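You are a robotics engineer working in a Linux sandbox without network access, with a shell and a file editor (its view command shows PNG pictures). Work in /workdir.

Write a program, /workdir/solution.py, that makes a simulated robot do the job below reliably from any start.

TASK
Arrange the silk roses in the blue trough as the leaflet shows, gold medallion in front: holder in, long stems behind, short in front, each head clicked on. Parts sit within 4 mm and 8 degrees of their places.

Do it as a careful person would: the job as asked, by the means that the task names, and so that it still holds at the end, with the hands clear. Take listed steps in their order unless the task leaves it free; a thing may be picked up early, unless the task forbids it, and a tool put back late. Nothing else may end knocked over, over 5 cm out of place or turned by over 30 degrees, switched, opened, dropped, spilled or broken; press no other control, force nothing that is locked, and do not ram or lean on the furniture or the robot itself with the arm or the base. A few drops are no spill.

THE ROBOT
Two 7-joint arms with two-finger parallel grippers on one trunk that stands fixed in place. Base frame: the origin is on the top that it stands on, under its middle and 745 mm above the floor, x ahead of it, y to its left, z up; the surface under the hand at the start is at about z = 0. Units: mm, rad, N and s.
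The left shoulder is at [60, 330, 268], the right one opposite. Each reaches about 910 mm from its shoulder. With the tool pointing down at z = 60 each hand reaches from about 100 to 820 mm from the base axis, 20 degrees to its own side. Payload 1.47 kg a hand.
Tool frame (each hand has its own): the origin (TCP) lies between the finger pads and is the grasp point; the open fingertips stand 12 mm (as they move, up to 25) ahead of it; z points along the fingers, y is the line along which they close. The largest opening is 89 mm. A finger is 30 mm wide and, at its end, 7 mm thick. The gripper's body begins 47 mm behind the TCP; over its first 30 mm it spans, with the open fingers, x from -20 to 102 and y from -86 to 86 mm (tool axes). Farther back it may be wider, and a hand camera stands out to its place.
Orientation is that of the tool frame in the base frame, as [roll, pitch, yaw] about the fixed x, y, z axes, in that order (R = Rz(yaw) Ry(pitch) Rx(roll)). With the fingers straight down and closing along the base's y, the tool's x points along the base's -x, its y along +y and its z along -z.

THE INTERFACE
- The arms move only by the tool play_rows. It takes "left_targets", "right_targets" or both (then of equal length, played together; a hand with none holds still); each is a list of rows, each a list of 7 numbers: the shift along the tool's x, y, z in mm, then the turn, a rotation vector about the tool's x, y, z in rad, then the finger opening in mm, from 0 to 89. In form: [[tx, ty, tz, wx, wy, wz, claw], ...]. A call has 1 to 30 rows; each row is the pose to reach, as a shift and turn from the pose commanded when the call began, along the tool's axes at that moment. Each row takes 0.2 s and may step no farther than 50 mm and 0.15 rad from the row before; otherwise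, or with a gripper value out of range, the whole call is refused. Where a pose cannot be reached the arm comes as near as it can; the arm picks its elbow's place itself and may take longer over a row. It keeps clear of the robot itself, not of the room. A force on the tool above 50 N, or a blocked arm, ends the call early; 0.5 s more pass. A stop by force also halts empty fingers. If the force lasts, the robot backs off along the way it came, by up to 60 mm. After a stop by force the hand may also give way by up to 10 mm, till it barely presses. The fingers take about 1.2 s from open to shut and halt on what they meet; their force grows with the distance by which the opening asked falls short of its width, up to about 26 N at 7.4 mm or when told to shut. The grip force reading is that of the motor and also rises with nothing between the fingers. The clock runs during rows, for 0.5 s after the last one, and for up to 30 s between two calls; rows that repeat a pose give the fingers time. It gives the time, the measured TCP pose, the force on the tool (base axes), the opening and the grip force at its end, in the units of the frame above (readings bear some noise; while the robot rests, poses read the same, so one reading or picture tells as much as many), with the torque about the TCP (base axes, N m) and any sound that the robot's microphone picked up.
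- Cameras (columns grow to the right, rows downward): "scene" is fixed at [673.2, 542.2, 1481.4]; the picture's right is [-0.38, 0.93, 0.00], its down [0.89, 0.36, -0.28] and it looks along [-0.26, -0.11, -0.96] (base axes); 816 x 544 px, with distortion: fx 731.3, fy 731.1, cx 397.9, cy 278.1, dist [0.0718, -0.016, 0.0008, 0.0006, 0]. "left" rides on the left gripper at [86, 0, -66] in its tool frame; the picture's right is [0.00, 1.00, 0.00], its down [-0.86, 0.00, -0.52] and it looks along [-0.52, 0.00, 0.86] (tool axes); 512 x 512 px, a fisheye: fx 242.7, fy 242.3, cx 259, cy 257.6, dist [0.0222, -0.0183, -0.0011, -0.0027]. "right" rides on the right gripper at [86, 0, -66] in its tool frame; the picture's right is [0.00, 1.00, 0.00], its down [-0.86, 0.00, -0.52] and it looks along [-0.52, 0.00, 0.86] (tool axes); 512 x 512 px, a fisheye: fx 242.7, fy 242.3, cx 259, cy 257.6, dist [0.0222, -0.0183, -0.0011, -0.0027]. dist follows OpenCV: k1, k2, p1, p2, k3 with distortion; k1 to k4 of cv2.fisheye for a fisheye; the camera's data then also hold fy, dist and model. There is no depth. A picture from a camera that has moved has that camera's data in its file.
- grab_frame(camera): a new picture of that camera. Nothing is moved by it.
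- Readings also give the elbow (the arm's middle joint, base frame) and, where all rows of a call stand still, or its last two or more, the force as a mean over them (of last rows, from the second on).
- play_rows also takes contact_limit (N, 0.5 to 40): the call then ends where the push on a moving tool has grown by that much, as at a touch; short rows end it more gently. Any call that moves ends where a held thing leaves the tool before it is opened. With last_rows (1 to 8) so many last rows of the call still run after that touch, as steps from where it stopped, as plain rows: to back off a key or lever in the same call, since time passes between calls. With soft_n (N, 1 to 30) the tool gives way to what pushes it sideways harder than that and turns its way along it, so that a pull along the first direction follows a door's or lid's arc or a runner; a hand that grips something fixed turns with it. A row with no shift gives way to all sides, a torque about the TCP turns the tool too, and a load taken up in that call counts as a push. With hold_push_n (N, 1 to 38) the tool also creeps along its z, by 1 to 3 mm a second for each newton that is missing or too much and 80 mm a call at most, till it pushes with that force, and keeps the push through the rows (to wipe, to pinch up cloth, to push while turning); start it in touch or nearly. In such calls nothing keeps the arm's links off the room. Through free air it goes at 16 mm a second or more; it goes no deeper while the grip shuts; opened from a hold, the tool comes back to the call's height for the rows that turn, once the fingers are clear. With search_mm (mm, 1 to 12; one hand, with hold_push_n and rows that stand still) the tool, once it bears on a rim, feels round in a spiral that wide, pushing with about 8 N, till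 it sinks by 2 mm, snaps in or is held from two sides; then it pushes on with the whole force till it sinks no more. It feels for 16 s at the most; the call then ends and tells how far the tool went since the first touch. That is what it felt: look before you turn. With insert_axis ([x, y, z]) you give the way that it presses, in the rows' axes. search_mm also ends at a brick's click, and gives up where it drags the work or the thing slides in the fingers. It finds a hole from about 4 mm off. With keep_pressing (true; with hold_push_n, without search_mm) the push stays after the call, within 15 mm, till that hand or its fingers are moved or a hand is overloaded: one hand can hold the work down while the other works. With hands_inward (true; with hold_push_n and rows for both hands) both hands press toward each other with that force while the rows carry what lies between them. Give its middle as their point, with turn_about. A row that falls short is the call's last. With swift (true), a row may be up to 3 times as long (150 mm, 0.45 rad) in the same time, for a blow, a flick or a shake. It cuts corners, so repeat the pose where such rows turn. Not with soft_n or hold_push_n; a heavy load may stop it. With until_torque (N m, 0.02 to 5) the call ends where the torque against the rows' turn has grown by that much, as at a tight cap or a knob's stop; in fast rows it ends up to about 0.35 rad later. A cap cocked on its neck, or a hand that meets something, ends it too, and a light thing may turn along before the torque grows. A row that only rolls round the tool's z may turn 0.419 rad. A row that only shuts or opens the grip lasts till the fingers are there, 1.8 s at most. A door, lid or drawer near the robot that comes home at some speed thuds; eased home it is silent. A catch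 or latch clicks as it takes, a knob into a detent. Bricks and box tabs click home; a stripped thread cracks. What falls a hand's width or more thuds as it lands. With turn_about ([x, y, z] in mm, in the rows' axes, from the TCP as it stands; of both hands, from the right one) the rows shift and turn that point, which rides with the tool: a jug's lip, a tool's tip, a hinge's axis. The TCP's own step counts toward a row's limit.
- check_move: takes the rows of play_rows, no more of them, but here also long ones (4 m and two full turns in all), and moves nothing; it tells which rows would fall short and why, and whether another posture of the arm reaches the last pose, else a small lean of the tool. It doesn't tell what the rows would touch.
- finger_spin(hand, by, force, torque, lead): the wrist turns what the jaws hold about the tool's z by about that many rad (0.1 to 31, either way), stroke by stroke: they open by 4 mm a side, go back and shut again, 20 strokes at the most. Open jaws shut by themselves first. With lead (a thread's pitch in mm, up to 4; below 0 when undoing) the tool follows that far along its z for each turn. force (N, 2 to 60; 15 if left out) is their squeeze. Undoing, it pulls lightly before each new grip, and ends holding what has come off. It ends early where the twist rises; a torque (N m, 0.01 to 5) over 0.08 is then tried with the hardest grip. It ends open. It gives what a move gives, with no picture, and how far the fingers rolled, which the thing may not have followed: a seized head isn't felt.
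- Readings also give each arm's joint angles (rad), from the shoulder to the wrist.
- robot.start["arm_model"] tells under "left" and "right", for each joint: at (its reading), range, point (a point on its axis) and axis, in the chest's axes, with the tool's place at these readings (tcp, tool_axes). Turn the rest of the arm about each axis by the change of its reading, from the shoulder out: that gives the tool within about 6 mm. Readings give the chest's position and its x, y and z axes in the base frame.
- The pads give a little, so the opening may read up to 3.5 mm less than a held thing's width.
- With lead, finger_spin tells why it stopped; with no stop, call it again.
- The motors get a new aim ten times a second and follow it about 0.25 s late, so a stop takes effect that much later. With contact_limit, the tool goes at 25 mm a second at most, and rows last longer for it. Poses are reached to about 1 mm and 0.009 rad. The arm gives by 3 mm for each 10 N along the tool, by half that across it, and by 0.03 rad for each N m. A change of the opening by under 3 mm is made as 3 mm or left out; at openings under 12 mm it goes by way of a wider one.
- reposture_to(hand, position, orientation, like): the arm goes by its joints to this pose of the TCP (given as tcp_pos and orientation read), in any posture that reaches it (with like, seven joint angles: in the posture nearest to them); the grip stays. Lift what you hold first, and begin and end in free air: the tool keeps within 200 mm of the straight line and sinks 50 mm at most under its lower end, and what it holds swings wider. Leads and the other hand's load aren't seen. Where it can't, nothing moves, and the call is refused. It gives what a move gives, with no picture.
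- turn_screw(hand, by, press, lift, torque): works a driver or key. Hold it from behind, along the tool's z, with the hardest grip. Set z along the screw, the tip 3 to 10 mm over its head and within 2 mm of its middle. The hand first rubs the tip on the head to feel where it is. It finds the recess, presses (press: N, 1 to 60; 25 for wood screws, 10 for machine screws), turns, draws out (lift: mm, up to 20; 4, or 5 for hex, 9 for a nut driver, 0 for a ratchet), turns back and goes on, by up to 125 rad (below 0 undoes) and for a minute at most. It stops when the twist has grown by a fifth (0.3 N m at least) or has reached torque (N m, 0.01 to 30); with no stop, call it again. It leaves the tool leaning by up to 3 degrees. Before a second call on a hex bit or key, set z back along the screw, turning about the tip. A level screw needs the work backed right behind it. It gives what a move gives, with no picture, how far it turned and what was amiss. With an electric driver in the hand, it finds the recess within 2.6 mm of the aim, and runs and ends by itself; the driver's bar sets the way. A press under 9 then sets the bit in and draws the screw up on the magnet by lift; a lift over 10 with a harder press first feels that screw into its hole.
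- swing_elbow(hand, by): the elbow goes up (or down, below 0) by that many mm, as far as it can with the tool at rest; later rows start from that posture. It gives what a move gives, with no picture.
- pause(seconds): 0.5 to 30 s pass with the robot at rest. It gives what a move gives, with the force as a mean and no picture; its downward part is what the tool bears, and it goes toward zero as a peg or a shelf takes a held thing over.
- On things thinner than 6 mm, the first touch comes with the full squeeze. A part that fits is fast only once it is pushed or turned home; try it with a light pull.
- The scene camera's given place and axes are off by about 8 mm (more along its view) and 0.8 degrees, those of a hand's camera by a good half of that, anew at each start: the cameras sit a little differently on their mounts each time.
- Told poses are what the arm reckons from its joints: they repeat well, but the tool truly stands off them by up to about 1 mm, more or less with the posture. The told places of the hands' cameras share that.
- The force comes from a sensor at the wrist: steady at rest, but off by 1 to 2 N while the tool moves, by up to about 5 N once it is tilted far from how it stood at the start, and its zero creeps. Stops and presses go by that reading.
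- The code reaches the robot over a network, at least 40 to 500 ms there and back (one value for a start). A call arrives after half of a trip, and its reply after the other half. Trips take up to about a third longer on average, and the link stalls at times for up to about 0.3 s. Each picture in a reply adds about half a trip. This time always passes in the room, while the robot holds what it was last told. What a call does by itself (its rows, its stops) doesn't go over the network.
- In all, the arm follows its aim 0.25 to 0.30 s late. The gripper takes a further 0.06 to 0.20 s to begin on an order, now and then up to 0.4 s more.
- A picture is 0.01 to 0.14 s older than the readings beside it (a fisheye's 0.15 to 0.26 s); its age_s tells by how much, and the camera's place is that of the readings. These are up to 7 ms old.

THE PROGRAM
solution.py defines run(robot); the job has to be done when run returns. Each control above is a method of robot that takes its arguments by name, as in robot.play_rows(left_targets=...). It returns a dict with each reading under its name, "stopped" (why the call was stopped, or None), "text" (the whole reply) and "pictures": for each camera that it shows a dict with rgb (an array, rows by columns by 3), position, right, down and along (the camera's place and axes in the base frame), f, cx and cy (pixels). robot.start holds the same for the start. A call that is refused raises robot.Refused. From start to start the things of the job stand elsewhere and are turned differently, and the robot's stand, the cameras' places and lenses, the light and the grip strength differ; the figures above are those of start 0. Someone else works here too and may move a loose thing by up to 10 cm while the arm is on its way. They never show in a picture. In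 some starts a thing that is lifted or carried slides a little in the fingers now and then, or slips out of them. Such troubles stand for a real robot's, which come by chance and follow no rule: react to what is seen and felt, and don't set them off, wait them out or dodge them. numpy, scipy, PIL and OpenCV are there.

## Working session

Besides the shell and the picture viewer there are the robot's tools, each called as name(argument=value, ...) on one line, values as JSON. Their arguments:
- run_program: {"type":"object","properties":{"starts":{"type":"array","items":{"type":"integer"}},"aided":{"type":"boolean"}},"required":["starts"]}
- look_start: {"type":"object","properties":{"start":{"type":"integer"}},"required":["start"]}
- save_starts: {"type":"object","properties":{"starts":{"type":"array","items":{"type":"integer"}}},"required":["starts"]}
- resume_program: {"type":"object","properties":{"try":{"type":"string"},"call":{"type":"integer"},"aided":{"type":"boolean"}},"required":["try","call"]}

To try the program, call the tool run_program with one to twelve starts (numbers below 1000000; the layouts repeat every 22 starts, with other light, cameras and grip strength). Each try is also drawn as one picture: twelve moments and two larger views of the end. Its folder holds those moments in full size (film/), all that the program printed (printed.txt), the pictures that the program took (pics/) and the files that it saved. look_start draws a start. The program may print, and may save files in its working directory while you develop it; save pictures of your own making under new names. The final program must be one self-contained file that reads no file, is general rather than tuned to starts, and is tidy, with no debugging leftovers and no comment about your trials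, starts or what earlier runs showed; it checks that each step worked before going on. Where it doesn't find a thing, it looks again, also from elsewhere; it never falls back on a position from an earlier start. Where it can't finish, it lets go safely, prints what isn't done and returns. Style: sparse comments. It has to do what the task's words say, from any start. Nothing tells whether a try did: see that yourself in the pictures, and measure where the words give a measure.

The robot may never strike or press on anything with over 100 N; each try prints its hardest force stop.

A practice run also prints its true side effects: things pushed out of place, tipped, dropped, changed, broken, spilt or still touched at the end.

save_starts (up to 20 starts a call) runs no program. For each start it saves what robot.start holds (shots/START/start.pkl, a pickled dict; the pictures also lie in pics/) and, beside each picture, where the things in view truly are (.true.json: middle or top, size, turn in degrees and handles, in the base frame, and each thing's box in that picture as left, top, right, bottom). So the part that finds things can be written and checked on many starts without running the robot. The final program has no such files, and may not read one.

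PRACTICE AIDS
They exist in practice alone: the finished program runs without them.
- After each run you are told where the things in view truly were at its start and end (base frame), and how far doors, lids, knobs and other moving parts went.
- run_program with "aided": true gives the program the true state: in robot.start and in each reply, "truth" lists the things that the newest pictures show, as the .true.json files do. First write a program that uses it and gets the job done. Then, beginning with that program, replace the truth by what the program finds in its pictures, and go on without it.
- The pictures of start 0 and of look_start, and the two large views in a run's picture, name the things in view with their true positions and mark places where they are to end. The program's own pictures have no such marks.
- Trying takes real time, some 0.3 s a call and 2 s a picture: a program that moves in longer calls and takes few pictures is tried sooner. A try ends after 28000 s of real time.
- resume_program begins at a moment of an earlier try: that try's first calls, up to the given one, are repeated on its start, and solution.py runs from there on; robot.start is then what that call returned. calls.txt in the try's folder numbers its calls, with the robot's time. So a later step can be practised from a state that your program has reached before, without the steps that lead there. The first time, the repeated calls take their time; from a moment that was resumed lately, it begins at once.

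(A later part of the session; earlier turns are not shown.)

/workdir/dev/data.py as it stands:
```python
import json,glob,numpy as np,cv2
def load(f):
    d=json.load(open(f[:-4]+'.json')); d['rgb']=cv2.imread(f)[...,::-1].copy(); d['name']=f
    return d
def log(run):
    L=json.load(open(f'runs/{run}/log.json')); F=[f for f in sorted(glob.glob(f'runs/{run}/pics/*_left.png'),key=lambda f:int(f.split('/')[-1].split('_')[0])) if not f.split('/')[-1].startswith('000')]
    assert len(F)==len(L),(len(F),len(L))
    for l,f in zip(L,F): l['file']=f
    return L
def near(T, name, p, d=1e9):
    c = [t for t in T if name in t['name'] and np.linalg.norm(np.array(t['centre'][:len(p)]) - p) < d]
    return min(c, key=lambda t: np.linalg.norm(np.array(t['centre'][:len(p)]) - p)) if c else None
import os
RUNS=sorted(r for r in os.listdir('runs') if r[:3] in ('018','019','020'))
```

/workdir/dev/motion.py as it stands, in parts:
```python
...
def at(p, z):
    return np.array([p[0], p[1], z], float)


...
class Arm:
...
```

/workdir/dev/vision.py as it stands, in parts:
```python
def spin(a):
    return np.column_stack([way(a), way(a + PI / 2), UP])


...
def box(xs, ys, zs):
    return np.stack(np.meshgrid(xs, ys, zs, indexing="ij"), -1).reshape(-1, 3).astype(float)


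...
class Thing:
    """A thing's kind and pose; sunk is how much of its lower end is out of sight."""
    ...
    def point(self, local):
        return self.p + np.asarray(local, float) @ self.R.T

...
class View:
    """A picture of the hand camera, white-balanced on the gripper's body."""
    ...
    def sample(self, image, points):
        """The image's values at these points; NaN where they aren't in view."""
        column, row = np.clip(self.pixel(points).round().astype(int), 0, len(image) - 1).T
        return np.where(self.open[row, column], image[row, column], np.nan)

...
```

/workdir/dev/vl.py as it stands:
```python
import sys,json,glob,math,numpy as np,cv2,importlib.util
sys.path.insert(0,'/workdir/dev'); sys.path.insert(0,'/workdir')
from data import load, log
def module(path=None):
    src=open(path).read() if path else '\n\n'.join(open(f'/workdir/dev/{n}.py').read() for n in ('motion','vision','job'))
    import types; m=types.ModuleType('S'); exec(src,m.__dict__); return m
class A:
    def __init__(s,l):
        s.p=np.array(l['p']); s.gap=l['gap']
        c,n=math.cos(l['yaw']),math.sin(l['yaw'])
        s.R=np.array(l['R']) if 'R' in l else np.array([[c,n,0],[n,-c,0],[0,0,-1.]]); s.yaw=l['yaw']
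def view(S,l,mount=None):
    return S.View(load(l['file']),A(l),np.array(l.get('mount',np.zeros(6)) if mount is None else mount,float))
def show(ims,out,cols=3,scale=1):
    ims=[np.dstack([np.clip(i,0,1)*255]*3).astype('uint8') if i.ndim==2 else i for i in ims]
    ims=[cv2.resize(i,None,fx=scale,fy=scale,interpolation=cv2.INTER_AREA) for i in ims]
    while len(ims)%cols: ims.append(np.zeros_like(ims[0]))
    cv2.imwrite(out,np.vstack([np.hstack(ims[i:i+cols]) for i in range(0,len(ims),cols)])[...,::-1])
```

save_starts(starts=[1060,1061,1062,1063,1064,1065,1066,1067,1068,1069,1070,1071,1072,1073,1074,1075,1076,1077,1078,1079])

```text
shots/1060: start.pkl, pics/000_scene.true.json, pics/000_right.true.json, pics/000_left.true.json
shots/1061: start.pkl, pics/000_scene.true.json, pics/000_right.true.json, pics/000_left.true.json
shots/1062: start.pkl, pics/000_scene.true.json, pics/000_right.true.json, pics/000_left.true.json
shots/1063: start.pkl, pics/000_scene.true.json, pics/000_right.true.json, pics/000_left.true.json
shots/1064: start.pkl, pics/000_scene.true.json, pics/000_right.true.json, pics/000_left.true.json
shots/1065: start.pkl, pics/000_scene.true.json, pics/000_right.true.json, pics/000_left.true.json
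shots/1066: start.pkl, pics/000_scene.true.json, pics/000_right.true.json, pics/000_left.true.json
shots/1067: start.pkl, pics/000_scene.true.json, pics/000_right.true.json, pics/000_left.true.json
shots/1068: start.pkl, pics/000_scene.true.json, pics/000_right.true.json, pics/000_left.true.json
shots/1069: start.pkl, pics/000_scene.true.json, pics/000_right.true.json, pics/000_left.true.json
shots/1070: start.pkl, pics/000_scene.true.json, pics/000_right.true.json, pics/000_left.true.json
shots/1071: start.pkl, pics/000_scene.true.json, pics/000_right.true.json, pics/000_left.true.json
shots/1072: start.pkl, pics/000_scene.true.json, pics/000_right.true.json, pics/000_left.true.json
shots/1073: start.pkl, pics/000_scene.true.json, pics/000_right.true.json, pics/000_left.true.json
shots/1074: start.pkl, pics/000_scene.true.json, pics/000_right.true.json, pics/000_left.true.json
shots/1075: start.pkl, pics/000_scene.true.json, pics/000_right.true.json, pics/000_left.true.json
shots/1076: start.pkl, pics/000_scene.true.json, pics/000_right.true.json, pics/000_left.true.json
shots/1077: start.pkl, pics/000_scene.true.json, pics/000_right.true.json, pics/000_left.true.json
shots/1078: start.pkl, pics/000_scene.true.json, pics/000_right.true.json, pics/000_left.true.json
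shots/1079: start.pkl, pics/000_scene.true.json, pics/000_right.true.json, pics/000_left.true.json
```

save_starts(starts=[1080,1081,1082,1083,1084,1085,1086,1087,1088,1089,1090,1091,1092,1093,1094,1095,1096,1097,1098,1099])

```text
shots/1080: start.pkl, pics/000_scene.true.json, pics/000_right.true.json, pics/000_left.true.json
shots/1081: start.pkl, pics/000_scene.true.json, pics/000_right.true.json, pics/000_left.true.json
shots/1082: start.pkl, pics/000_scene.true.json, pics/000_right.true.json, pics/000_left.true.json
shots/1083: start.pkl, pics/000_scene.true.json, pics/000_right.true.json, pics/000_left.true.json
shots/1084: start.pkl, pics/000_scene.true.json, pics/000_right.true.json, pics/000_left.true.json
shots/1085: start.pkl, pics/000_scene.true.json, pics/000_right.true.json, pics/000_left.true.json
shots/1086: start.pkl, pics/000_scene.true.json, pics/000_right.true.json, pics/000_left.true.json
shots/1087: start.pkl, pics/000_scene.true.json, pics/000_right.true.json, pics/000_left.true.json
shots/1088: start.pkl, pics/000_scene.true.json, pics/000_right.true.json, pics/000_left.true.json
shots/1089: start.pkl, pics/000_scene.true.json, pics/000_right.true.json, pics/000_left.true.json
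shots/1090: start.pkl, pics/000_scene.true.json, pics/000_right.true.json, pics/000_left.true.json
shots/1091: start.pkl, pics/000_scene.true.json, pics/000_right.true.json, pics/000_left.true.json
shots/1092: start.pkl, pics/000_scene.true.json, pics/000_right.true.json, pics/000_left.true.json
shots/1093: start.pkl, pics/000_scene.true.json, pics/000_right.true.json, pics/000_left.true.json
shots/1094: start.pkl, pics/000_scene.true.json, pics/000_right.true.json, pics/000_left.true.json
shots/1095: start.pkl, pics/000_scene.true.json, pics/000_right.true.json, pics/000_left.true.json
shots/1096: start.pkl, pics/000_scene.true.json, pics/000_right.true.json, pics/000_left.true.json
shots/1097: start.pkl, pics/000_scene.true.json, pics/000_right.true.json, pics/000_left.true.json
shots/1098: start.pkl, pics/000_scene.true.json, pics/000_right.true.json, pics/000_left.true.json
shots/1099: start.pkl, pics/000_scene.true.json, pics/000_right.true.json, pics/000_left.true.json
```

save_starts(starts=[1100,1101,1102,1103,1104,1105,1106,1107,1108,1109,1110,1111,1112,1113,1114,1115,1116,1117,1118,1119])

```text
shots/1100: start.pkl, pics/000_scene.true.json, pics/000_right.true.json, pics/000_left.true.json
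shots/1101: start.pkl, pics/000_scene.true.json, pics/000_right.true.json, pics/000_left.true.json
shots/1102: start.pkl, pics/000_scene.true.json, pics/000_right.true.json, pics/000_left.true.json
shots/1103: start.pkl, pics/000_scene.true.json, pics/000_right.true.json, pics/000_left.true.json
shots/1104: start.pkl, pics/000_scene.true.json, pics/000_right.true.json, pics/000_left.true.json
shots/1105: start.pkl, pics/000_scene.true.json, pics/000_right.true.json, pics/000_left.true.json
shots/1106: start.pkl, pics/000_scene.true.json, pics/000_right.true.json, pics/000_left.true.json
shots/1107: start.pkl, pics/000_scene.true.json, pics/000_right.true.json, pics/000_left.true.json
shots/1108: start.pkl, pics/000_scene.true.json, pics/000_right.true.json, pics/000_left.true.json
shots/1109: start.pkl, pics/000_scene.true.json, pics/000_right.true.json, pics/000_left.true.json
shots/1110: start.pkl, pics/000_scene.true.json, pics/000_right.true.json, pics/000_left.true.json
shots/1111: start.pkl, pics/000_scene.true.json, pics/000_right.true.json, pics/000_left.true.json
shots/1112: start.pkl, pics/000_scene.true.json, pics/000_right.true.json, pics/000_left.true.json
shots/1113: start.pkl, pics/000_scene.true.json, pics/000_right.true.json, pics/000_left.true.json
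shots/1114: start.pkl, pics/000_scene.true.json, pics/000_right.true.json, pics/000_left.true.json
shots/1115: start.pkl, pics/000_scene.true.json, pics/000_right.true.json, pics/000_left.true.json
shots/1116: start.pkl, pics/000_scene.true.json, pics/000_right.true.json, pics/000_left.true.json
shots/1117: start.pkl, pics/000_scene.true.json, pics/000_right.true.json, pics/000_left.true.json
shots/1118: start.pkl, pics/000_scene.true.json, pics/000_right.true.json, pics/000_left.true.json
shots/1119: start.pkl, pics/000_scene.true.json, pics/000_right.true.json, pics/000_left.true.json
```

save_starts(starts=[1120,1121,1122,1123,1124,1125,1126,1127,1128,1129,1130,1131,1132,1133,1134,1135,1136,1137,1138,1139])

```text
shots/1120: start.pkl, pics/000_scene.true.json, pics/000_right.true.json, pics/000_left.true.json
shots/1121: start.pkl, pics/000_scene.true.json, pics/000_right.true.json, pics/000_left.true.json
shots/1122: start.pkl, pics/000_scene.true.json, pics/000_right.true.json, pics/000_left.true.json
shots/1123: start.pkl, pics/000_scene.true.json, pics/000_right.true.json, pics/000_left.true.json
shots/1124: start.pkl, pics/000_scene.true.json, pics/000_right.true.json, pics/000_left.true.json
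shots/1125: start.pkl, pics/000_scene.true.json, pics/000_right.true.json, pics/000_left.true.json
shots/1126: start.pkl, pics/000_scene.true.json, pics/000_right.true.json, pics/000_left.true.json
shots/1127: start.pkl, pics/000_scene.true.json, pics/000_right.true.json, pics/000_left.true.json
shots/1128: start.pkl, pics/000_scene.true.json, pics/000_right.true.json, pics/000_left.true.json
shots/1129: start.pkl, pics/000_scene.true.json, pics/000_right.true.json, pics/000_left.true.json
shots/1130: start.pkl, pics/000_scene.true.json, pics/000_right.true.json, pics/000_left.true.json
shots/1131: start.pkl, pics/000_scene.true.json, pics/000_right.true.json, pics/000_left.true.json
shots/1132: start.pkl, pics/000_scene.true.json, pics/000_right.true.json, pics/000_left.true.json
shots/1133: start.pkl, pics/000_scene.true.json, pics/000_right.true.json, pics/000_left.true.json
shots/1134: start.pkl, pics/000_scene.true.json, pics/000_right.true.json, pics/000_left.true.json
shots/1135: start.pkl, pics/000_scene.true.json, pics/000_right.true.json, pics/000_left.true.json
shots/1136: start.pkl, pics/000_scene.true.json, pics/000_right.true.json, pics/000_left.true.json
shots/1137: start.pkl, pics/000_scene.true.json, pics/000_right.true.json, pics/000_left.true.json
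shots/1138: start.pkl, pics/000_scene.true.json, pics/000_right.true.json, pics/000_left.true.json
shots/1139: start.pkl, pics/000_scene.true.json, pics/000_right.true.json, pics/000_left.true.json
```

save_starts(starts=[1140,1141,1142,1143,1144,1145,1146,1147,1148,1149,1150,1151,1152,1153,1154,1155,1156,1157,1158,1159])

```text
shots/1140: start.pkl, pics/000_scene.true.json, pics/000_right.true.json, pics/000_left.true.json
shots/1141: start.pkl, pics/000_scene.true.json, pics/000_right.true.json, pics/000_left.true.json
shots/1142: start.pkl, pics/000_scene.true.json, pics/000_right.true.json, pics/000_left.true.json
shots/1143: start.pkl, pics/000_scene.true.json, pics/000_right.true.json, pics/000_left.true.json
shots/1144: start.pkl, pics/000_scene.true.json, pics/000_right.true.json, pics/000_left.true.json
shots/1145: start.pkl, pics/000_scene.true.json, pics/000_right.true.json, pics/000_left.true.json
shots/1146: start.pkl, pics/000_scene.true.json, pics/000_right.true.json, pics/000_left.true.json
shots/1147: start.pkl, pics/000_scene.true.json, pics/000_right.true.json, pics/000_left.true.json
shots/1148: start.pkl, pics/000_scene.true.json, pics/000_right.true.json, pics/000_left.true.json
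shots/1149: start.pkl, pics/000_scene.true.json, pics/000_right.true.json, pics/000_left.true.json
shots/1150: start.pkl, pics/000_scene.true.json, pics/000_right.true.json, pics/000_left.true.json
shots/1151: start.pkl, pics/000_scene.true.json, pics/000_right.true.json, pics/000_left.true.json
shots/1152: start.pkl, pics/000_scene.true.json, pics/000_right.true.json, pics/000_left.true.json
shots/1153: start.pkl, pics/000_scene.true.json, pics/000_right.true.json, pics/000_left.true.json
shots/1154: start.pkl, pics/000_scene.true.json, pics/000_right.true.json, pics/000_left.true.json
shots/1155: start.pkl, pics/000_scene.true.json, pics/000_right.true.json, pics/000_left.true.json
shots/1156: start.pkl, pics/000_scene.true.json, pics/000_right.true.json, pics/000_left.true.json
shots/1157: start.pkl, pics/000_scene.true.json, pics/000_right.true.json, pics/000_left.true.json
shots/1158: start.pkl, pics/000_scene.true.json, pics/000_right.true.json, pics/000_left.true.json
shots/1159: start.pkl, pics/000_scene.true.json, pics/000_right.true.json, pics/000_left.true.json
```

save_starts(starts=[1160,1161,1162,1163,1164,1165,1166,1167,1168,1169,1170,1171,1172,1173,1174,1175,1176,1177,1178,1179])

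```text
shots/1160: start.pkl, pics/000_scene.true.json, pics/000_right.true.json, pics/000_left.true.json
shots/1161: start.pkl, pics/000_scene.true.json, pics/000_right.true.json, pics/000_left.true.json
shots/1162: start.pkl, pics/000_scene.true.json, pics/000_right.true.json, pics/000_left.true.json
shots/1163: start.pkl, pics/000_scene.true.json, pics/000_right.true.json, pics/000_left.true.json
shots/1164: start.pkl, pics/000_scene.true.json, pics/000_right.true.json, pics/000_left.true.json
shots/1165: start.pkl, pics/000_scene.true.json, pics/000_right.true.json, pics/000_left.true.json
shots/1166: start.pkl, pics/000_scene.true.json, pics/000_right.true.json, pics/000_left.true.json
shots/1167: start.pkl, pics/000_scene.true.json, pics/000_right.true.json, pics/000_left.true.json
shots/1168: start.pkl, pics/000_scene.true.json, pics/000_right.true.json, pics/000_left.true.json
shots/1169: start.pkl, pics/000_scene.true.json, pics/000_right.true.json, pics/000_left.true.json
shots/1170: start.pkl, pics/000_scene.true.json, pics/000_right.true.json, pics/000_left.true.json
shots/1171: start.pkl, pics/000_scene.true.json, pics/000_right.true.json, pics/000_left.true.json
shots/1172: start.pkl, pics/000_scene.true.json, pics/000_right.true.json, pics/000_left.true.json
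shots/1173: start.pkl, pics/000_scene.true.json, pics/000_right.true.json, pics/000_left.true.json
shots/1174: start.pkl, pics/000_scene.true.json, pics/000_right.true.json, pics/000_left.true.json
shots/1175: start.pkl, pics/000_scene.true.json, pics/000_right.true.json, pics/000_left.true.json
shots/1176: start.pkl, pics/000_scene.true.json, pics/000_right.true.json, pics/000_left.true.json
shots/1177: start.pkl, pics/000_scene.true.json, pics/000_right.true.json, pics/000_left.true.json
shots/1178: start.pkl, pics/000_scene.true.json, pics/000_right.true.json, pics/000_left.true.json
shots/1179: start.pkl, pics/000_scene.true.json, pics/000_right.true.json, pics/000_left.true.json
```

save_starts(starts=[1180,1181,1182,1183,1184,1185,1186,1187,1188,1189,1190,1191,1192,1193,1194,1195,1196,1197,1198,1199])

```text
shots/1180: start.pkl, pics/000_scene.true.json, pics/000_right.true.json, pics/000_left.true.json
shots/1181: start.pkl, pics/000_scene.true.json, pics/000_right.true.json, pics/000_left.true.json
shots/1182: start.pkl, pics/000_scene.true.json, pics/000_right.true.json, pics/000_left.true.json
shots/1183: start.pkl, pics/000_scene.true.json, pics/000_right.true.json, pics/000_left.true.json
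shots/1184: start.pkl, pics/000_scene.true.json, pics/000_right.true.json, pics/000_left.true.json
shots/1185: start.pkl, pics/000_scene.true.json, pics/000_right.true.json, pics/000_left.true.json
shots/1186: start.pkl, pics/000_scene.true.json, pics/000_right.true.json, pics/000_left.true.json
shots/1187: start.pkl, pics/000_scene.true.json, pics/000_right.true.json, pics/000_left.true.json
shots/1188: start.pkl, pics/000_scene.true.json, pics/000_right.true.json, pics/000_left.true.json
shots/1189: start.pkl, pics/000_scene.true.json, pics/000_right.true.json, pics/000_left.true.json
shots/1190: start.pkl, pics/000_scene.true.json, pics/000_right.true.json, pics/000_left.true.json
shots/1191: start.pkl, pics/000_scene.true.json, pics/000_right.true.json, pics/000_left.true.json
shots/1192: start.pkl, pics/000_scene.true.json, pics/000_right.true.json, pics/000_left.true.json
shots/1193: start.pkl, pics/000_scene.true.json, pics/000_right.true.json, pics/000_left.true.json
shots/1194: start.pkl, pics/000_scene.true.json, pics/000_right.true.json, pics/000_left.true.json
shots/1195: start.pkl, pics/000_scene.true.json, pics/000_right.true.json, pics/000_left.true.json
shots/1196: start.pkl, pics/000_scene.true.json, pics/000_right.true.json, pics/000_left.true.json
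shots/1197: start.pkl, pics/000_scene.true.json, pics/000_right.true.json, pics/000_left.true.json
shots/1198: start.pkl, pics/000_scene.true.json, pics/000_right.true.json, pics/000_left.true.json
shots/1199: start.pkl, pics/000_scene.true.json, pics/000_right.true.json, pics/000_left.true.json
```

```bash
cd /workdir && cat > dev/a7.py <<'EOF'
from vl import *
import pickle,warnings; warnings.simplefilter('ignore')
S=module(); F={}
for st in range(1000,1200):
    s=pickle.load(open(f'shots/{st}/start.pkl','rb')); pic=s['pictures']['left']; raw=pic['rgb'].astype(float)
    class R: start=s
    arm=S.Arm(R,'left'); v=S.View(pic,arm,np.zeros(6)); ref=np.median(raw[-8:,225:290],(0,1))
    T=json.load(open(f'shots/{st}/pics/000_scene.true.json')); T=T if isinstance(T,list) else T['things']
    col=cv2.GaussianBlur(raw,(0,0),1)[:,240:275].mean(1)
    # body edge: lowest row that differs from the reference
    bad=np.flatnonzero(abs(np.log(col[:508]/ref+0.01)).max(1)>0.12)
    patch=raw[-10:,235:280,1]; noise=np.std(patch-cv2.GaussianBlur(patch,(0,0),2))/ref[1]
    g=np.log(raw[...,1]+8); rim=np.percentile(np.hypot(*np.gradient(cv2.GaussianBlur(g,(0,0),0.5)))[300:480,60:450],99.7)/np.percentile(np.hypot(*np.gradient(cv2.GaussianBlur(g,(0,0),2.5)))[300:480,60:450],99.7)
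    d=dict(edge=bad.max(),ref=ref[1],cr=np.log(ref[0]/ref[1]),cb=np.log(ref[2]/ref[1]),noise=noise*100,sharp=rim,clip=(raw.max(2)>=254)[v.open].mean()*100,mean=np.median(raw[...,1][v.open]))
    b=[t for t in T if 'board' in t['name']]
    if b:
        B=S.Thing('x',S.at(b[0]['centre'],9),S.spin(math.radians(b[0]['yaw']))); P=S.box(np.arange(-360,361,8),np.arange(-150,151,8),[0]); P=B.point(P[(abs(P[:,0])>140)])
        x=np.array([v.sample(c,P) for c in (v.r,v.b,v.light)]); d['br'],d['bb'],d['bL']=np.nanmedian(x,1); d['brb']=d['br']-d['bb']
    F[st]=d
for k in d:
    o=sorted((d[k],st) for st,d in F.items() if k in d and np.isfinite(d[k]))
    print('%-6s med %.2f'%(k,o[len(o)//2][0]),' '.join('%d:%.2f'%(st,x) for x,st in o[:4]),' ... ',' '.join('%d:%.2f'%(st,x) for x,st in o[-4:]))
EOF
python dev/a7.py
```

```text
edge   med 432.00 1133:399.00 1181:401.00 1060:403.00 1153:404.00  ...  1155:473.00 1090:475.00 1137:487.00 1140:492.00
ref    med 128.00 1128:77.00 1112:89.00 1002:98.00 1047:100.00  ...  1055:170.00 1147:170.00 1080:176.00 1170:181.00
cr     med 0.02 1074:-0.08 1020:-0.07 1130:-0.07 1143:-0.06  ...  1038:0.10 1133:0.11 1076:0.11 1104:0.12
cb     med -0.06 1019:-0.26 1004:-0.15 1059:-0.14 1078:-0.14  ...  1088:0.02 1069:0.02 1020:0.04 1091:0.05
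noise  med 1.01 1090:0.42 1080:0.43 1068:0.46 1199:0.46  ...  1059:2.05 1053:2.06 1163:2.09 1112:2.31
sharp  med 2.18 1070:1.67 1114:1.74 1109:1.77 1032:1.77  ...  1082:2.69 1031:2.73 1128:2.76 1172:2.78
clip   med 0.00 1000:0.00 1002:0.00 1003:0.00 1004:0.00  ...  1027:0.59 1080:0.76 1173:2.38 1198:13.75
mean   med 103.00 1128:55.00 1002:72.00 1023:75.00 1112:75.00  ...  1122:153.00 1145:153.00 1098:155.00 1198:162.00
br     med 0.22 1067:0.19 1142:0.19 1098:0.20 1066:0.20  ...  1093:0.25 1092:0.25 1079:0.25 1137:0.25
bb     med -0.22 1078:-0.29 1137:-0.29 1093:-0.29 1158:-0.29  ...  1032:-0.18 1006:-0.18 1098:-0.18 1142:-0.15
bL     med 0.52 1140:0.42 1137:0.45 1136:0.46 1056:0.46  ...  1032:0.65 1142:0.65 1186:0.68 1076:0.69
brb    med 0.44 1142:0.35 1067:0.38 1098:0.38 1032:0.38  ...  1078:0.53 1093:0.53 1092:0.53 1137:0.54
```

run_program(starts=[458,1140,1137,1133,1128,1112,1198,1019,1070,1142], aided=true)

```text
start 458: the program ran to its end; ended at 824 s after 456 calls; force stops 0; side effects: none; picture: runs/061_start458/film.png
truly, at the start (base frame, mm): blue flower trough middle [351.0, 300.0, 47.0], turned 90.0 degrees; green stem holder middle [496.0, 300.0, 43.0], turned 90.0 degrees; long rose stem middle [327.0, -30.0, 73.0], turned -180.0 degrees; long rose stem middle [327.0, 45.0, 73.0], turned -180.0 degrees; long rose stem middle [327.0, 120.0, 73.0], turned -180.0 degrees; short rose stem middle [440.0, -48.0, 56.0], turned -15.0 degrees; short rose stem middle [457.0, 45.0, 56.0], turned -180.0 degrees; short rose stem middle [457.0, 120.0, 56.0], turned -180.0 degrees; white silk rose middle [456.0, 557.0, 42.0], turned 90.0 degrees; red silk rose middle [336.0, 475.0, 42.0], turned 90.0 degrees; white silk rose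 middle [336.0, 639.0, 42.0], turned 90.0 degrees; pink silk rose middle [456.0, 475.0, 42.0], turned 90.0 degrees; yellow silk rose middle [456.0, 639.0, 42.0], turned 90.0 degrees; pink silk rose middle [336.0, 557.0, 42.0], turned 90.0 degrees; brown work board middle [396.0, 300.0, 16.0], turned 90.0 degrees
truly, at the end (base frame, mm): blue flower trough middle [351.0, 300.0, 47.0], turned 90.0 degrees; green stem holder middle [352.0, 300.0, 70.0], turned 90.0 degrees; long rose stem middle [324.0, 235.0, 108.0], turned 90.0 degrees; long rose stem middle [324.0, 367.0, 108.0], turned 90.0 degrees; long rose stem middle [325.0, 300.0, 108.0], turned 91.0 degrees; short rose stem middle [379.0, 234.0, 91.0], turned 91.0 degrees; short rose stem middle [380.0, 366.0, 91.0], turned 90.0 degrees; short rose stem middle [379.0, 300.0, 91.0], turned 90.0 degrees; white silk rose middle [324.0, 235.0, 185.0], turned 90.0 degrees; red silk rose middle [325.0, 300.0, 185.0], turned 90.0 degrees; white silk rose middle [324.0, 367.0, 185.0], turned 90.0 degrees; pink silk rose middle [379.0, 234.0, 150.0], turned 90.0 degrees; yellow silk rose middle [379.0, 300.0, 150.0], turned 89.0 degrees; pink silk rose middle [380.0, 366.0, 150.0], turned 90.0 degrees; brown work board middle [396.0, 300.0, 16.0], turned 90.0 degrees

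start 1140: the program ran to its end; ended at 739 s after 456 calls; force stops 0; side effects: none; picture: runs/061_start1140/film.png
truly, at the start (base frame, mm): blue flower trough middle [351.0, 300.0, 47.0], turned 90.0 degrees; green stem holder middle [496.0, 300.0, 43.0], turned 90.0 degrees; long rose stem middle [327.0, -30.0, 73.0], turned -180.0 degrees; long rose stem middle [327.0, 45.0, 73.0], turned -180.0 degrees; long rose stem middle [327.0, 120.0, 73.0], turned -180.0 degrees; short rose stem middle [440.0, -48.0, 56.0], turned -15.0 degrees; short rose stem middle [457.0, 45.0, 56.0], turned -180.0 degrees; short rose stem middle [457.0, 120.0, 56.0], turned -180.0 degrees; white silk rose middle [456.0, 557.0, 42.0], turned 90.0 degrees; red silk rose middle [336.0, 475.0, 42.0], turned 90.0 degrees; white silk rose middle [336.0, 639.0, 42.0], turned 90.0 degrees; pink silk rose middle [456.0, 475.0, 42.0], turned 90.0 degrees; yellow silk rose middle [456.0, 639.0, 42.0], turned 90.0 degrees; pink silk rose middle [336.0, 557.0, 42.0], turned 90.0 degrees; brown work board middle [396.0, 300.0, 16.0], turned 90.0 degrees
truly, at the end (base frame, mm): blue flower trough middle [351.0, 300.0, 47.0], turned 90.0 degrees; green stem holder middle [350.0, 300.0, 70.0], turned 90.0 degrees; long rose stem middle [322.0, 233.0, 108.0], turned 89.0 degrees; long rose stem middle [321.0, 366.0, 108.0], turned 89.0 degrees; long rose stem middle [322.0, 299.0, 108.0], turned 90.0 degrees; short rose stem middle [378.0, 234.0, 91.0], turned 92.0 degrees; short rose stem middle [377.0, 365.0, 91.0], turned 92.0 degrees; short rose stem middle [377.0, 300.0, 91.0], turned 90.0 degrees; white silk rose middle [322.0, 233.0, 185.0], turned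 90.0 degrees; red silk rose middle [322.0, 299.0, 185.0], turned 90.0 degrees; white silk rose middle [321.0, 366.0, 185.0], turned 89.0 degrees; pink silk rose middle [378.0, 234.0, 150.0], turned 90.0 degrees; yellow silk rose middle [377.0, 300.0, 150.0], turned 102.0 degrees; pink silk rose middle [377.0, 365.0, 150.0], turned 102.0 degrees; brown work board middle [396.0, 300.0, 16.0], turned 90.0 degrees

start 1137: the program ran to its end; ended at 962 s after 651 calls; force stops 0; side effects: none; picture: runs/061_start1137/film.png
truly, at the start (base frame, mm): blue flower trough middle [287.0, 340.0, 47.0], turned -102.0 degrees; green stem holder middle [439.0, 308.0, 43.0], turned 87.0 degrees; long rose stem middle [251.0, -11.0, 73.0], turned 177.0 degrees; long rose stem middle [255.0, 64.0, 73.0], turned 177.0 degrees; long rose stem middle [259.0, 138.0, 73.0], turned 177.0 degrees; short rose stem middle [381.0, -19.0, 56.0], turned 177.0 degrees; short rose stem middle [385.0, 56.0, 56.0], turned 177.0 degrees; short rose stem middle [389.0, 131.0, 56.0], turned 177.0 degrees; white silk rose middle [414.0, 567.0, 42.0], turned 87.0 degrees; red silk rose middle [290.0, 492.0, 42.0], turned 87.0 degrees; white silk rose middle [299.0, 656.0, 42.0], turned 87.0 degrees; pink silk rose middle [409.0, 485.0, 42.0], turned 87.0 degrees; yellow silk rose middle [419.0, 649.0, 42.0], turned 87.0 degrees; pink silk rose middle [294.0, 574.0, 42.0], turned 87.0 degrees; rose leaflet middle [33.0, 667.0, 133.0], turned 91.0 degrees; brown work board middle [340.0, 314.0, 16.0], turned 87.0 degrees
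truly, at the end (base frame, mm): blue flower trough middle [287.0, 340.0, 47.0], turned -102.0 degrees; green stem holder middle [285.0, 341.0, 70.0], turned 78.0 degrees; long rose stem middle [327.0, 401.0, 108.0], turned 78.0 degrees; long rose stem middle [299.0, 271.0, 108.0], turned -102.0 degrees; long rose stem middle [312.0, 335.0, 108.0], turned -102.0 degrees; short rose stem middle [272.0, 411.0, 91.0], turned -102.0 degrees; short rose stem middle [244.0, 283.0, 91.0], turned -100.0 degrees; white silk rose middle [327.0, 401.0, 185.0], turned -102.0 degrees; red silk rose middle [312.0, 335.0, 185.0], turned -94.0 degrees; white silk rose middle [361.0, 543.0, 27.0], turned 174.0 degrees; pink silk rose middle [272.0, 411.0, 150.0], turned -101.0 degrees; yellow silk rose middle [258.0, 347.0, 150.0], turned -101.0 degrees; pink silk rose middle [244.0, 283.0, 150.0], turned -89.0 degrees; brown work board middle [340.0, 314.0, 16.0], turned 87.0 degrees; rose leaflet middle [33.0, 667.0, 133.0], turned 91.0 degrees
holder: the grip missed (holder)
long stem: it slipped out of the fingers (long)
long stem: it slipped out of the fingers (long)
white head: it slipped out of the fingers (white)
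white head: none is seen
white head: the head isn't where it was
white head: the head isn't where it was
not done: white head in place 5

start 1133: the program ran to its end; ended at 755 s after 462 calls; force stops 0; side effects: none; picture: runs/061_start1133/film.png
truly, at the start (base frame, mm): blue flower trough middle [263.0, 199.0, 47.0], turned -61.0 degrees; green stem holder middle [418.0, 239.0, 43.0], turned 91.0 degrees; long rose stem middle [254.0, -95.0, 73.0], turned -179.0 degrees; long rose stem middle [253.0, -20.0, 73.0], turned -179.0 degrees; long rose stem middle [252.0, 55.0, 73.0], turned -179.0 degrees; short rose stem middle [384.0, -92.0, 56.0], turned -179.0 degrees; short rose stem middle [383.0, -17.0, 56.0], turned -179.0 degrees; short rose stem middle [382.0, 58.0, 56.0], turned -179.0 degrees; white silk rose middle [373.0, 495.0, 42.0], turned 91.0 degrees; red silk rose middle [255.0, 411.0, 42.0], turned 91.0 degrees; white silk rose middle [252.0, 575.0, 42.0], turned 91.0 degrees; pink silk rose middle [375.0, 413.0, 42.0], turned 91.0 degrees; yellow silk rose middle [372.0, 577.0, 42.0], turned 91.0 degrees; pink silk rose middle [253.0, 493.0, 42.0], turned 91.0 degrees; brown work board middle [318.0, 237.0, 16.0], turned 91.0 degrees
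truly, at the end (base frame, mm): blue flower trough middle [263.0, 199.0, 47.0], turned -61.0 degrees; green stem holder middle [262.0, 200.0, 70.0], turned 118.0 degrees; long rose stem middle [256.0, 270.0, 108.0], turned -64.0 degrees; long rose stem middle [316.0, 154.0, 108.0], turned -63.0 degrees; long rose stem middle [286.0, 212.0, 108.0], turned -64.0 degrees; short rose stem middle [206.0, 245.0, 91.0], turned -61.0 degrees; short rose stem middle [268.0, 128.0, 91.0], turned -63.0 degrees; short rose stem middle [236.0, 186.0, 91.0], turned -61.0 degrees; white silk rose middle [256.0, 270.0, 185.0], turned -61.0 degrees; red silk rose middle [286.0, 212.0, 185.0], turned -61.0 degrees; white silk rose middle [316.0, 154.0, 185.0], turned -60.0 degrees; pink silk rose middle [206.0, 245.0, 150.0], turned -21.0 degrees; yellow silk rose middle [235.0, 185.0, 150.0], turned 131.0 degrees; pink silk rose middle [268.0, 128.0, 150.0], turned 119.0 degrees; brown work board middle [318.0, 237.0, 16.0], turned 91.0 degrees

start 1128: the program ran to its end; ended at 756 s after 459 calls; force stops 0; side effects: none; picture: runs/061_start1128/film.png
truly, at the start (base frame, mm): blue flower trough middle [304.0, 350.0, 47.0], turned 93.0 degrees; green stem holder middle [446.0, 337.0, 43.0], turned 89.0 degrees; long rose stem middle [270.0, 11.0, 73.0], turned 179.0 degrees; long rose stem middle [271.0, 86.0, 73.0], turned 179.0 degrees; long rose stem middle [273.0, 161.0, 73.0], turned 179.0 degrees; short rose stem middle [400.0, 8.0, 56.0], turned 179.0 degrees; short rose stem middle [401.0, 83.0, 56.0], turned 179.0 degrees; short rose stem middle [403.0, 158.0, 56.0], turned 179.0 degrees; white silk rose middle [412.0, 595.0, 42.0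], turned 89.0 degrees; red silk rose middle [290.0, 515.0, 42.0], turned 89.0 degrees; white silk rose middle [293.0, 679.0, 42.0], turned 89.0 degrees; pink silk rose middle [410.0, 513.0, 42.0], turned 89.0 degrees; yellow silk rose middle [413.0, 677.0, 42.0], turned 89.0 degrees; pink silk rose middle [292.0, 597.0, 42.0], turned 89.0 degrees; brown work board middle [346.0, 339.0, 16.0], turned 89.0 degrees
truly, at the end (base frame, mm): blue flower trough middle [304.0, 350.0, 47.0], turned 93.0 degrees; green stem holder middle [302.0, 351.0, 70.0], turned 93.0 degrees; long rose stem middle [277.0, 284.0, 108.0], turned 93.0 degrees; long rose stem middle [271.0, 416.0, 108.0], turned 93.0 degrees; short rose stem middle [333.0, 287.0, 91.0], turned 93.0 degrees; short rose stem middle [326.0, 418.0, 91.0], turned 92.0 degrees; short rose stem middle [329.0, 353.0, 91.0], turned 92.0 degrees; white silk rose middle [277.0, 284.0, 185.0], turned 93.0 degrees; red silk rose middle [273.0, 350.0, 185.0], turned 93.0 degrees; white silk rose middle [271.0, 416.0, 185.0], turned 94.0 degrees; pink silk rose middle [333.0, 287.0, 150.0], turned 93.0 degrees; yellow silk rose middle [329.0, 353.0, 150.0], turned 93.0 degrees; pink silk rose middle [326.0, 418.0, 150.0], turned 93.0 degrees; brown work board middle [347.0, 339.0, 16.0], turned 89.0 degrees

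start 1112: the program ran to its end; ended at 753 s after 431 calls; force stops 0; side effects: none; picture: runs/061_start1112/film.png
truly, at the start (base frame, mm): blue flower trough middle [305.0, 280.0, 47.0], turned 90.0 degrees; green stem holder middle [450.0, 279.0, 43.0], turned 90.0 degrees; long rose stem middle [278.0, -50.0, 73.0], turned 180.0 degrees; long rose stem middle [279.0, 25.0, 73.0], turned 180.0 degrees; long rose stem middle [279.0, 100.0, 73.0], turned 180.0 degrees; short rose stem middle [408.0, -51.0, 56.0], turned 180.0 degrees; short rose stem middle [409.0, 24.0, 56.0], turned 180.0 degrees; short rose stem middle [409.0, 99.0, 56.0], turned 180.0 degrees; white silk rose middle [412.0, 536.0, 42.0], turned 90.0 degrees; red silk rose middle [291.0, 455.0, 42.0], turned 90.0 degrees; white silk rose middle [292.0, 619.0, 42.0], turned 90.0 degrees; pink silk rose middle [411.0, 454.0, 42.0], turned 90.0 degrees; yellow silk rose middle [412.0, 618.0, 42.0], turned 90.0 degrees; pink silk rose middle [292.0, 537.0, 42.0], turned 90.0 degrees; brown work board middle [350.0, 279.0, 16.0], turned 90.0 degrees; rose leaflet middle [59.0, 650.0, 133.0], turned 88.0 degrees
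truly, at the end (base frame, mm): blue flower trough middle [305.0, 280.0, 47.0], turned 90.0 degrees; green stem holder middle [306.0, 280.0, 70.0], turned 89.0 degrees; long rose stem middle [278.0, 213.0, 108.0], turned 89.0 degrees; long rose stem middle [280.0, 346.0, 108.0], turned 88.0 degrees; long rose stem middle [279.0, 281.0, 108.0], turned 89.0 degrees; short rose stem middle [334.0, 214.0, 91.0], turned 89.0 degrees; short rose stem middle [336.0, 345.0, 91.0], turned 90.0 degrees; short rose stem middle [334.0, 280.0, 91.0], turned 90.0 degrees; white silk rose middle [278.0, 213.0, 185.0], turned 91.0 degrees; red silk rose middle [279.0, 281.0, 185.0], turned 91.0 degrees; white silk rose middle [280.0, 346.0, 185.0], turned 91.0 degrees; pink silk rose middle [334.0, 214.0, 150.0], turned 90.0 degrees; yellow silk rose middle [334.0, 280.0, 150.0], turned 90.0 degrees; pink silk rose middle [336.0, 345.0, 150.0], turned 92.0 degrees; brown work board middle [350.0, 279.0, 16.0], turned 90.0 degrees

start 1198: the program ran to its end; ended at 789 s after 477 calls; force stops 0; side effects: none; picture: runs/061_start1198/film.png
truly, at the start (base frame, mm): blue flower trough middle [257.0, 328.0, 47.0], turned -75.0 degrees; green stem holder middle [421.0, 311.0, 43.0], turned 92.0 degrees; long rose stem middle [262.0, -25.0, 73.0], turned -178.0 degrees; long rose stem middle [260.0, 50.0, 73.0], turned -178.0 degrees; long rose stem middle [257.0, 125.0, 73.0], turned -178.0 degrees; short rose stem middle [392.0, -20.0, 56.0], turned -178.0 degrees; short rose stem middle [390.0, 55.0, 56.0], turned -178.0 degrees; short rose stem middle [387.0, 130.0, 56.0], turned -178.0 degrees; white silk rose middle [372.0, 566.0, 42.0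], turned 92.0 degrees; red silk rose middle [255.0, 480.0, 42.0], turned 92.0 degrees; white silk rose middle [249.0, 644.0, 42.0], turned 92.0 degrees; pink silk rose middle [374.0, 484.0, 42.0], turned 92.0 degrees; yellow silk rose middle [369.0, 648.0, 42.0], turned 92.0 degrees; pink silk rose middle [252.0, 562.0, 42.0], turned 92.0 degrees; rose leaflet middle [24.0, 654.0, 133.0], turned 90.0 degrees; brown work board middle [321.0, 307.0, 16.0], turned 92.0 degrees
truly, at the end (base frame, mm): blue flower trough middle [257.0, 328.0, 47.0], turned -75.0 degrees; green stem holder middle [256.0, 329.0, 70.0], turned 105.0 degrees; long rose stem middle [265.0, 399.0, 108.0], turned -76.0 degrees; long rose stem middle [299.0, 272.0, 108.0], turned -76.0 degrees; long rose stem middle [283.0, 337.0, 108.0], turned -76.0 degrees; short rose stem middle [212.0, 386.0, 91.0], turned -73.0 degrees; short rose stem middle [245.0, 257.0, 91.0], turned -75.0 degrees; white silk rose middle [265.0, 399.0, 185.0], turned -62.0 degrees; red silk rose middle [283.0, 337.0, 185.0], turned -73.0 degrees; white silk rose middle [299.0, 272.0, 185.0], turned -63.0 degrees; pink silk rose middle [212.0, 386.0, 150.0], turned -73.0 degrees; yellow silk rose middle [229.0, 321.0, 150.0], turned -73.0 degrees; pink silk rose middle [245.0, 257.0, 150.0], turned -73.0 degrees; brown work board middle [321.0, 307.0, 16.0], turned 92.0 degrees

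start 1019: the program ran to its end; ended at 696 s after 439 calls; force stops 0; side effects: none; picture: runs/061_start1019/film.png
truly, at the start (base frame, mm): blue flower trough middle [309.0, 347.0, 47.0], turned 92.0 degrees; green stem holder middle [455.0, 376.0, 43.0], turned -105.0 degrees; long rose stem middle [296.0, 16.0, 73.0], turned -178.0 degrees; long rose stem middle [293.0, 91.0, 73.0], turned -178.0 degrees; long rose stem middle [290.0, 166.0, 73.0], turned -178.0 degrees; short rose stem middle [426.0, 21.0, 56.0], turned -178.0 degrees; short rose stem middle [423.0, 96.0, 56.0], turned -178.0 degrees; short rose stem middle [420.0, 171.0, 56.0], turned -178.0 degrees; white silk rose middle [405.0, 608.0, 42.0], turned 92.0 degrees; red silk rose middle [288.0, 521.0, 42.0], turned 92.0 degrees; white silk rose middle [283.0, 685.0, 42.0], turned 92.0 degrees; pink silk rose middle [408.0, 526.0, 42.0], turned 92.0 degrees; yellow silk rose middle [403.0, 689.0, 42.0], turned 92.0 degrees; pink silk rose middle [285.0, 603.0, 42.0], turned 92.0 degrees; brown work board middle [354.0, 349.0, 16.0], turned 92.0 degrees; rose leaflet middle [23.0, 639.0, 133.0], turned 95.0 degrees
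truly, at the end (base frame, mm): blue flower trough middle [309.0, 347.0, 47.0], turned 92.0 degrees; green stem holder middle [310.0, 347.0, 70.0], turned -88.0 degrees; long rose stem middle [286.0, 280.0, 108.0], turned 91.0 degrees; long rose stem middle [279.0, 412.0, 108.0], turned 93.0 degrees; long rose stem middle [282.0, 346.0, 108.0], turned 93.0 degrees; short rose stem middle [342.0, 283.0, 91.0], turned 92.0 degrees; short rose stem middle [336.0, 414.0, 91.0], turned 92.0 degrees; short rose stem middle [338.0, 349.0, 91.0], turned 93.0 degrees; white silk rose middle [286.0, 280.0, 185.0], turned 91.0 degrees; red silk rose middle [282.0, 346.0, 185.0], turned 91.0 degrees; white silk rose middle [277.0, 412.0, 185.0], turned 92.0 degrees; pink silk rose middle [342.0, 283.0, 150.0], turned 92.0 degrees; yellow silk rose middle [338.0, 349.0, 150.0], turned 91.0 degrees; pink silk rose middle [336.0, 414.0, 150.0], turned 91.0 degrees; brown work board middle [354.0, 349.0, 16.0], turned 92.0 degrees; rose leaflet middle [32.0, 659.0, 133.0], turned 96.0 degrees

start 1070: the program ran to its end; ended at 957 s after 537 calls; force stops 0; side effects: none; picture: runs/061_start1070/film.png
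truly, at the start (base frame, mm): blue flower trough middle [311.0, 327.0, 47.0], turned 91.0 degrees; green stem holder middle [456.0, 330.0, 43.0], turned 91.0 degrees; long rose stem middle [281.0, -21.0, 22.0], turned 55.0 degrees; long rose stem middle [291.0, 72.0, 73.0], turned -179.0 degrees; long rose stem middle [289.0, 147.0, 73.0], turned -179.0 degrees; short rose stem middle [422.0, -1.0, 56.0], turned -179.0 degrees; short rose stem middle [421.0, 74.0, 56.0], turned -179.0 degrees; short rose stem middle [419.0, 149.0, 56.0], turned -179.0 degrees; white silk rose middle [411.0, 586.0, 42.0], turned 91.0 degrees; red silk rose middle [292.0, 502.0, 42.0], turned 91.0 degrees; white silk rose middle [289.0, 666.0, 42.0], turned 91.0 degrees; pink silk rose middle [412.0, 504.0, 42.0], turned 91.0 degrees; yellow silk rose middle [409.0, 668.0, 42.0], turned 91.0 degrees; pink silk rose middle [291.0, 584.0, 42.0], turned 91.0 degrees; rose leaflet middle [9.0, 658.0, 133.0], turned 89.0 degrees; brown work board middle [356.0, 328.0, 16.0], turned 91.0 degrees
truly, at the end (base frame, mm): blue flower trough middle [311.0, 327.0, 47.0], turned 91.0 degrees; green stem holder middle [312.0, 327.0, 70.0], turned 91.0 degrees; long rose stem middle [285.0, 261.0, 108.0], turned -89.0 degrees; long rose stem middle [282.0, 393.0, 108.0], turned 91.0 degrees; long rose stem middle [284.0, 327.0, 108.0], turned 91.0 degrees; short rose stem middle [341.0, 262.0, 91.0], turned 91.0 degrees; short rose stem middle [339.0, 394.0, 91.0], turned 91.0 degrees; short rose stem middle [340.0, 328.0, 91.0], turned 90.0 degrees; white silk rose middle [285.0, 261.0, 185.0], turned 92.0 degrees; red silk rose middle [284.0, 327.0, 185.0], turned 92.0 degrees; white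 silk rose middle [282.0, 393.0, 185.0], turned 92.0 degrees; pink silk rose middle [341.0, 262.0, 150.0], turned 91.0 degrees; yellow silk rose middle [340.0, 328.0, 150.0], turned 92.0 degrees; pink silk rose middle [339.0, 394.0, 150.0], turned 92.0 degrees; brown work board middle [356.0, 328.0, 16.0], turned 91.0 degrees

start 1142: the program ran to its end; ended at 764 s after 510 calls; force stops 0; side effects: none; picture: runs/061_start1142/film.png
truly, at the start (base frame, mm): blue flower trough middle [388.0, 239.0, 47.0], turned 46.0 degrees; green stem holder middle [492.0, 138.0, 43.0], turned 46.0 degrees; long rose stem middle [140.0, 21.0, 73.0], turned 136.0 degrees; long rose stem middle [192.0, 74.0, 73.0], turned 136.0 degrees; long rose stem middle [245.0, 128.0, 73.0], turned 136.0 degrees; short rose stem middle [233.0, -70.0, 56.0], turned 136.0 degrees; short rose stem middle [285.0, -17.0, 56.0], turned 136.0 degrees; short rose stem middle [338.0, 37.0, 56.0], turned 136.0 degrees; white silk rose middle [643.0, 349.0, 42.0], turned 46.0 degrees; red silk rose middle [500.0, 375.0, 42.0], turned 46.0 degrees; white silk rose middle [615.0, 492.0, 42.0], turned 46.0 degrees; pink silk rose middle [586.0, 291.0, 42.0], turned 46.0 degrees; yellow silk rose middle [701.0, 408.0, 42.0], turned 46.0 degrees; pink silk rose middle [558.0, 433.0, 42.0], turned 46.0 degrees; rose leaflet middle [334.0, 631.0, 133.0], turned 56.0 degrees; brown work board middle [421.0, 208.0, 16.0], turned 46.0 degrees
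truly, at the end (base frame, mm): blue flower trough middle [388.0, 239.0, 47.0], turned 46.0 degrees; green stem holder middle [388.0, 239.0, 70.0], turned 46.0 degrees; long rose stem middle [322.0, 212.0, 108.0], turned 46.0 degrees; long rose stem middle [414.0, 307.0, 108.0], turned 45.0 degrees; long rose stem middle [369.0, 259.0, 108.0], turned 45.0 degrees; short rose stem middle [362.0, 173.0, 91.0], turned 46.0 degrees; short rose stem middle [455.0, 267.0, 91.0], turned 46.0 degrees; short rose stem middle [408.0, 220.0, 91.0], turned 45.0 degrees; white silk rose middle [322.0, 212.0, 185.0], turned 45.0 degrees; red silk rose middle [369.0, 259.0, 185.0], turned 45.0 degrees; white silk rose middle [414.0, 307.0, 185.0], turned 45.0 degrees; pink silk rose middle [362.0, 173.0, 150.0], turned 46.0 degrees; yellow silk rose middle [408.0, 220.0, 150.0], turned 45.0 degrees; pink silk rose middle [455.0, 267.0, 150.0], turned 45.0 degrees; brown work board middle [421.0, 208.0, 16.0], turned 46.0 degrees; rose leaflet middle [334.0, 631.0, 133.0], turned 56.0 degrees
```

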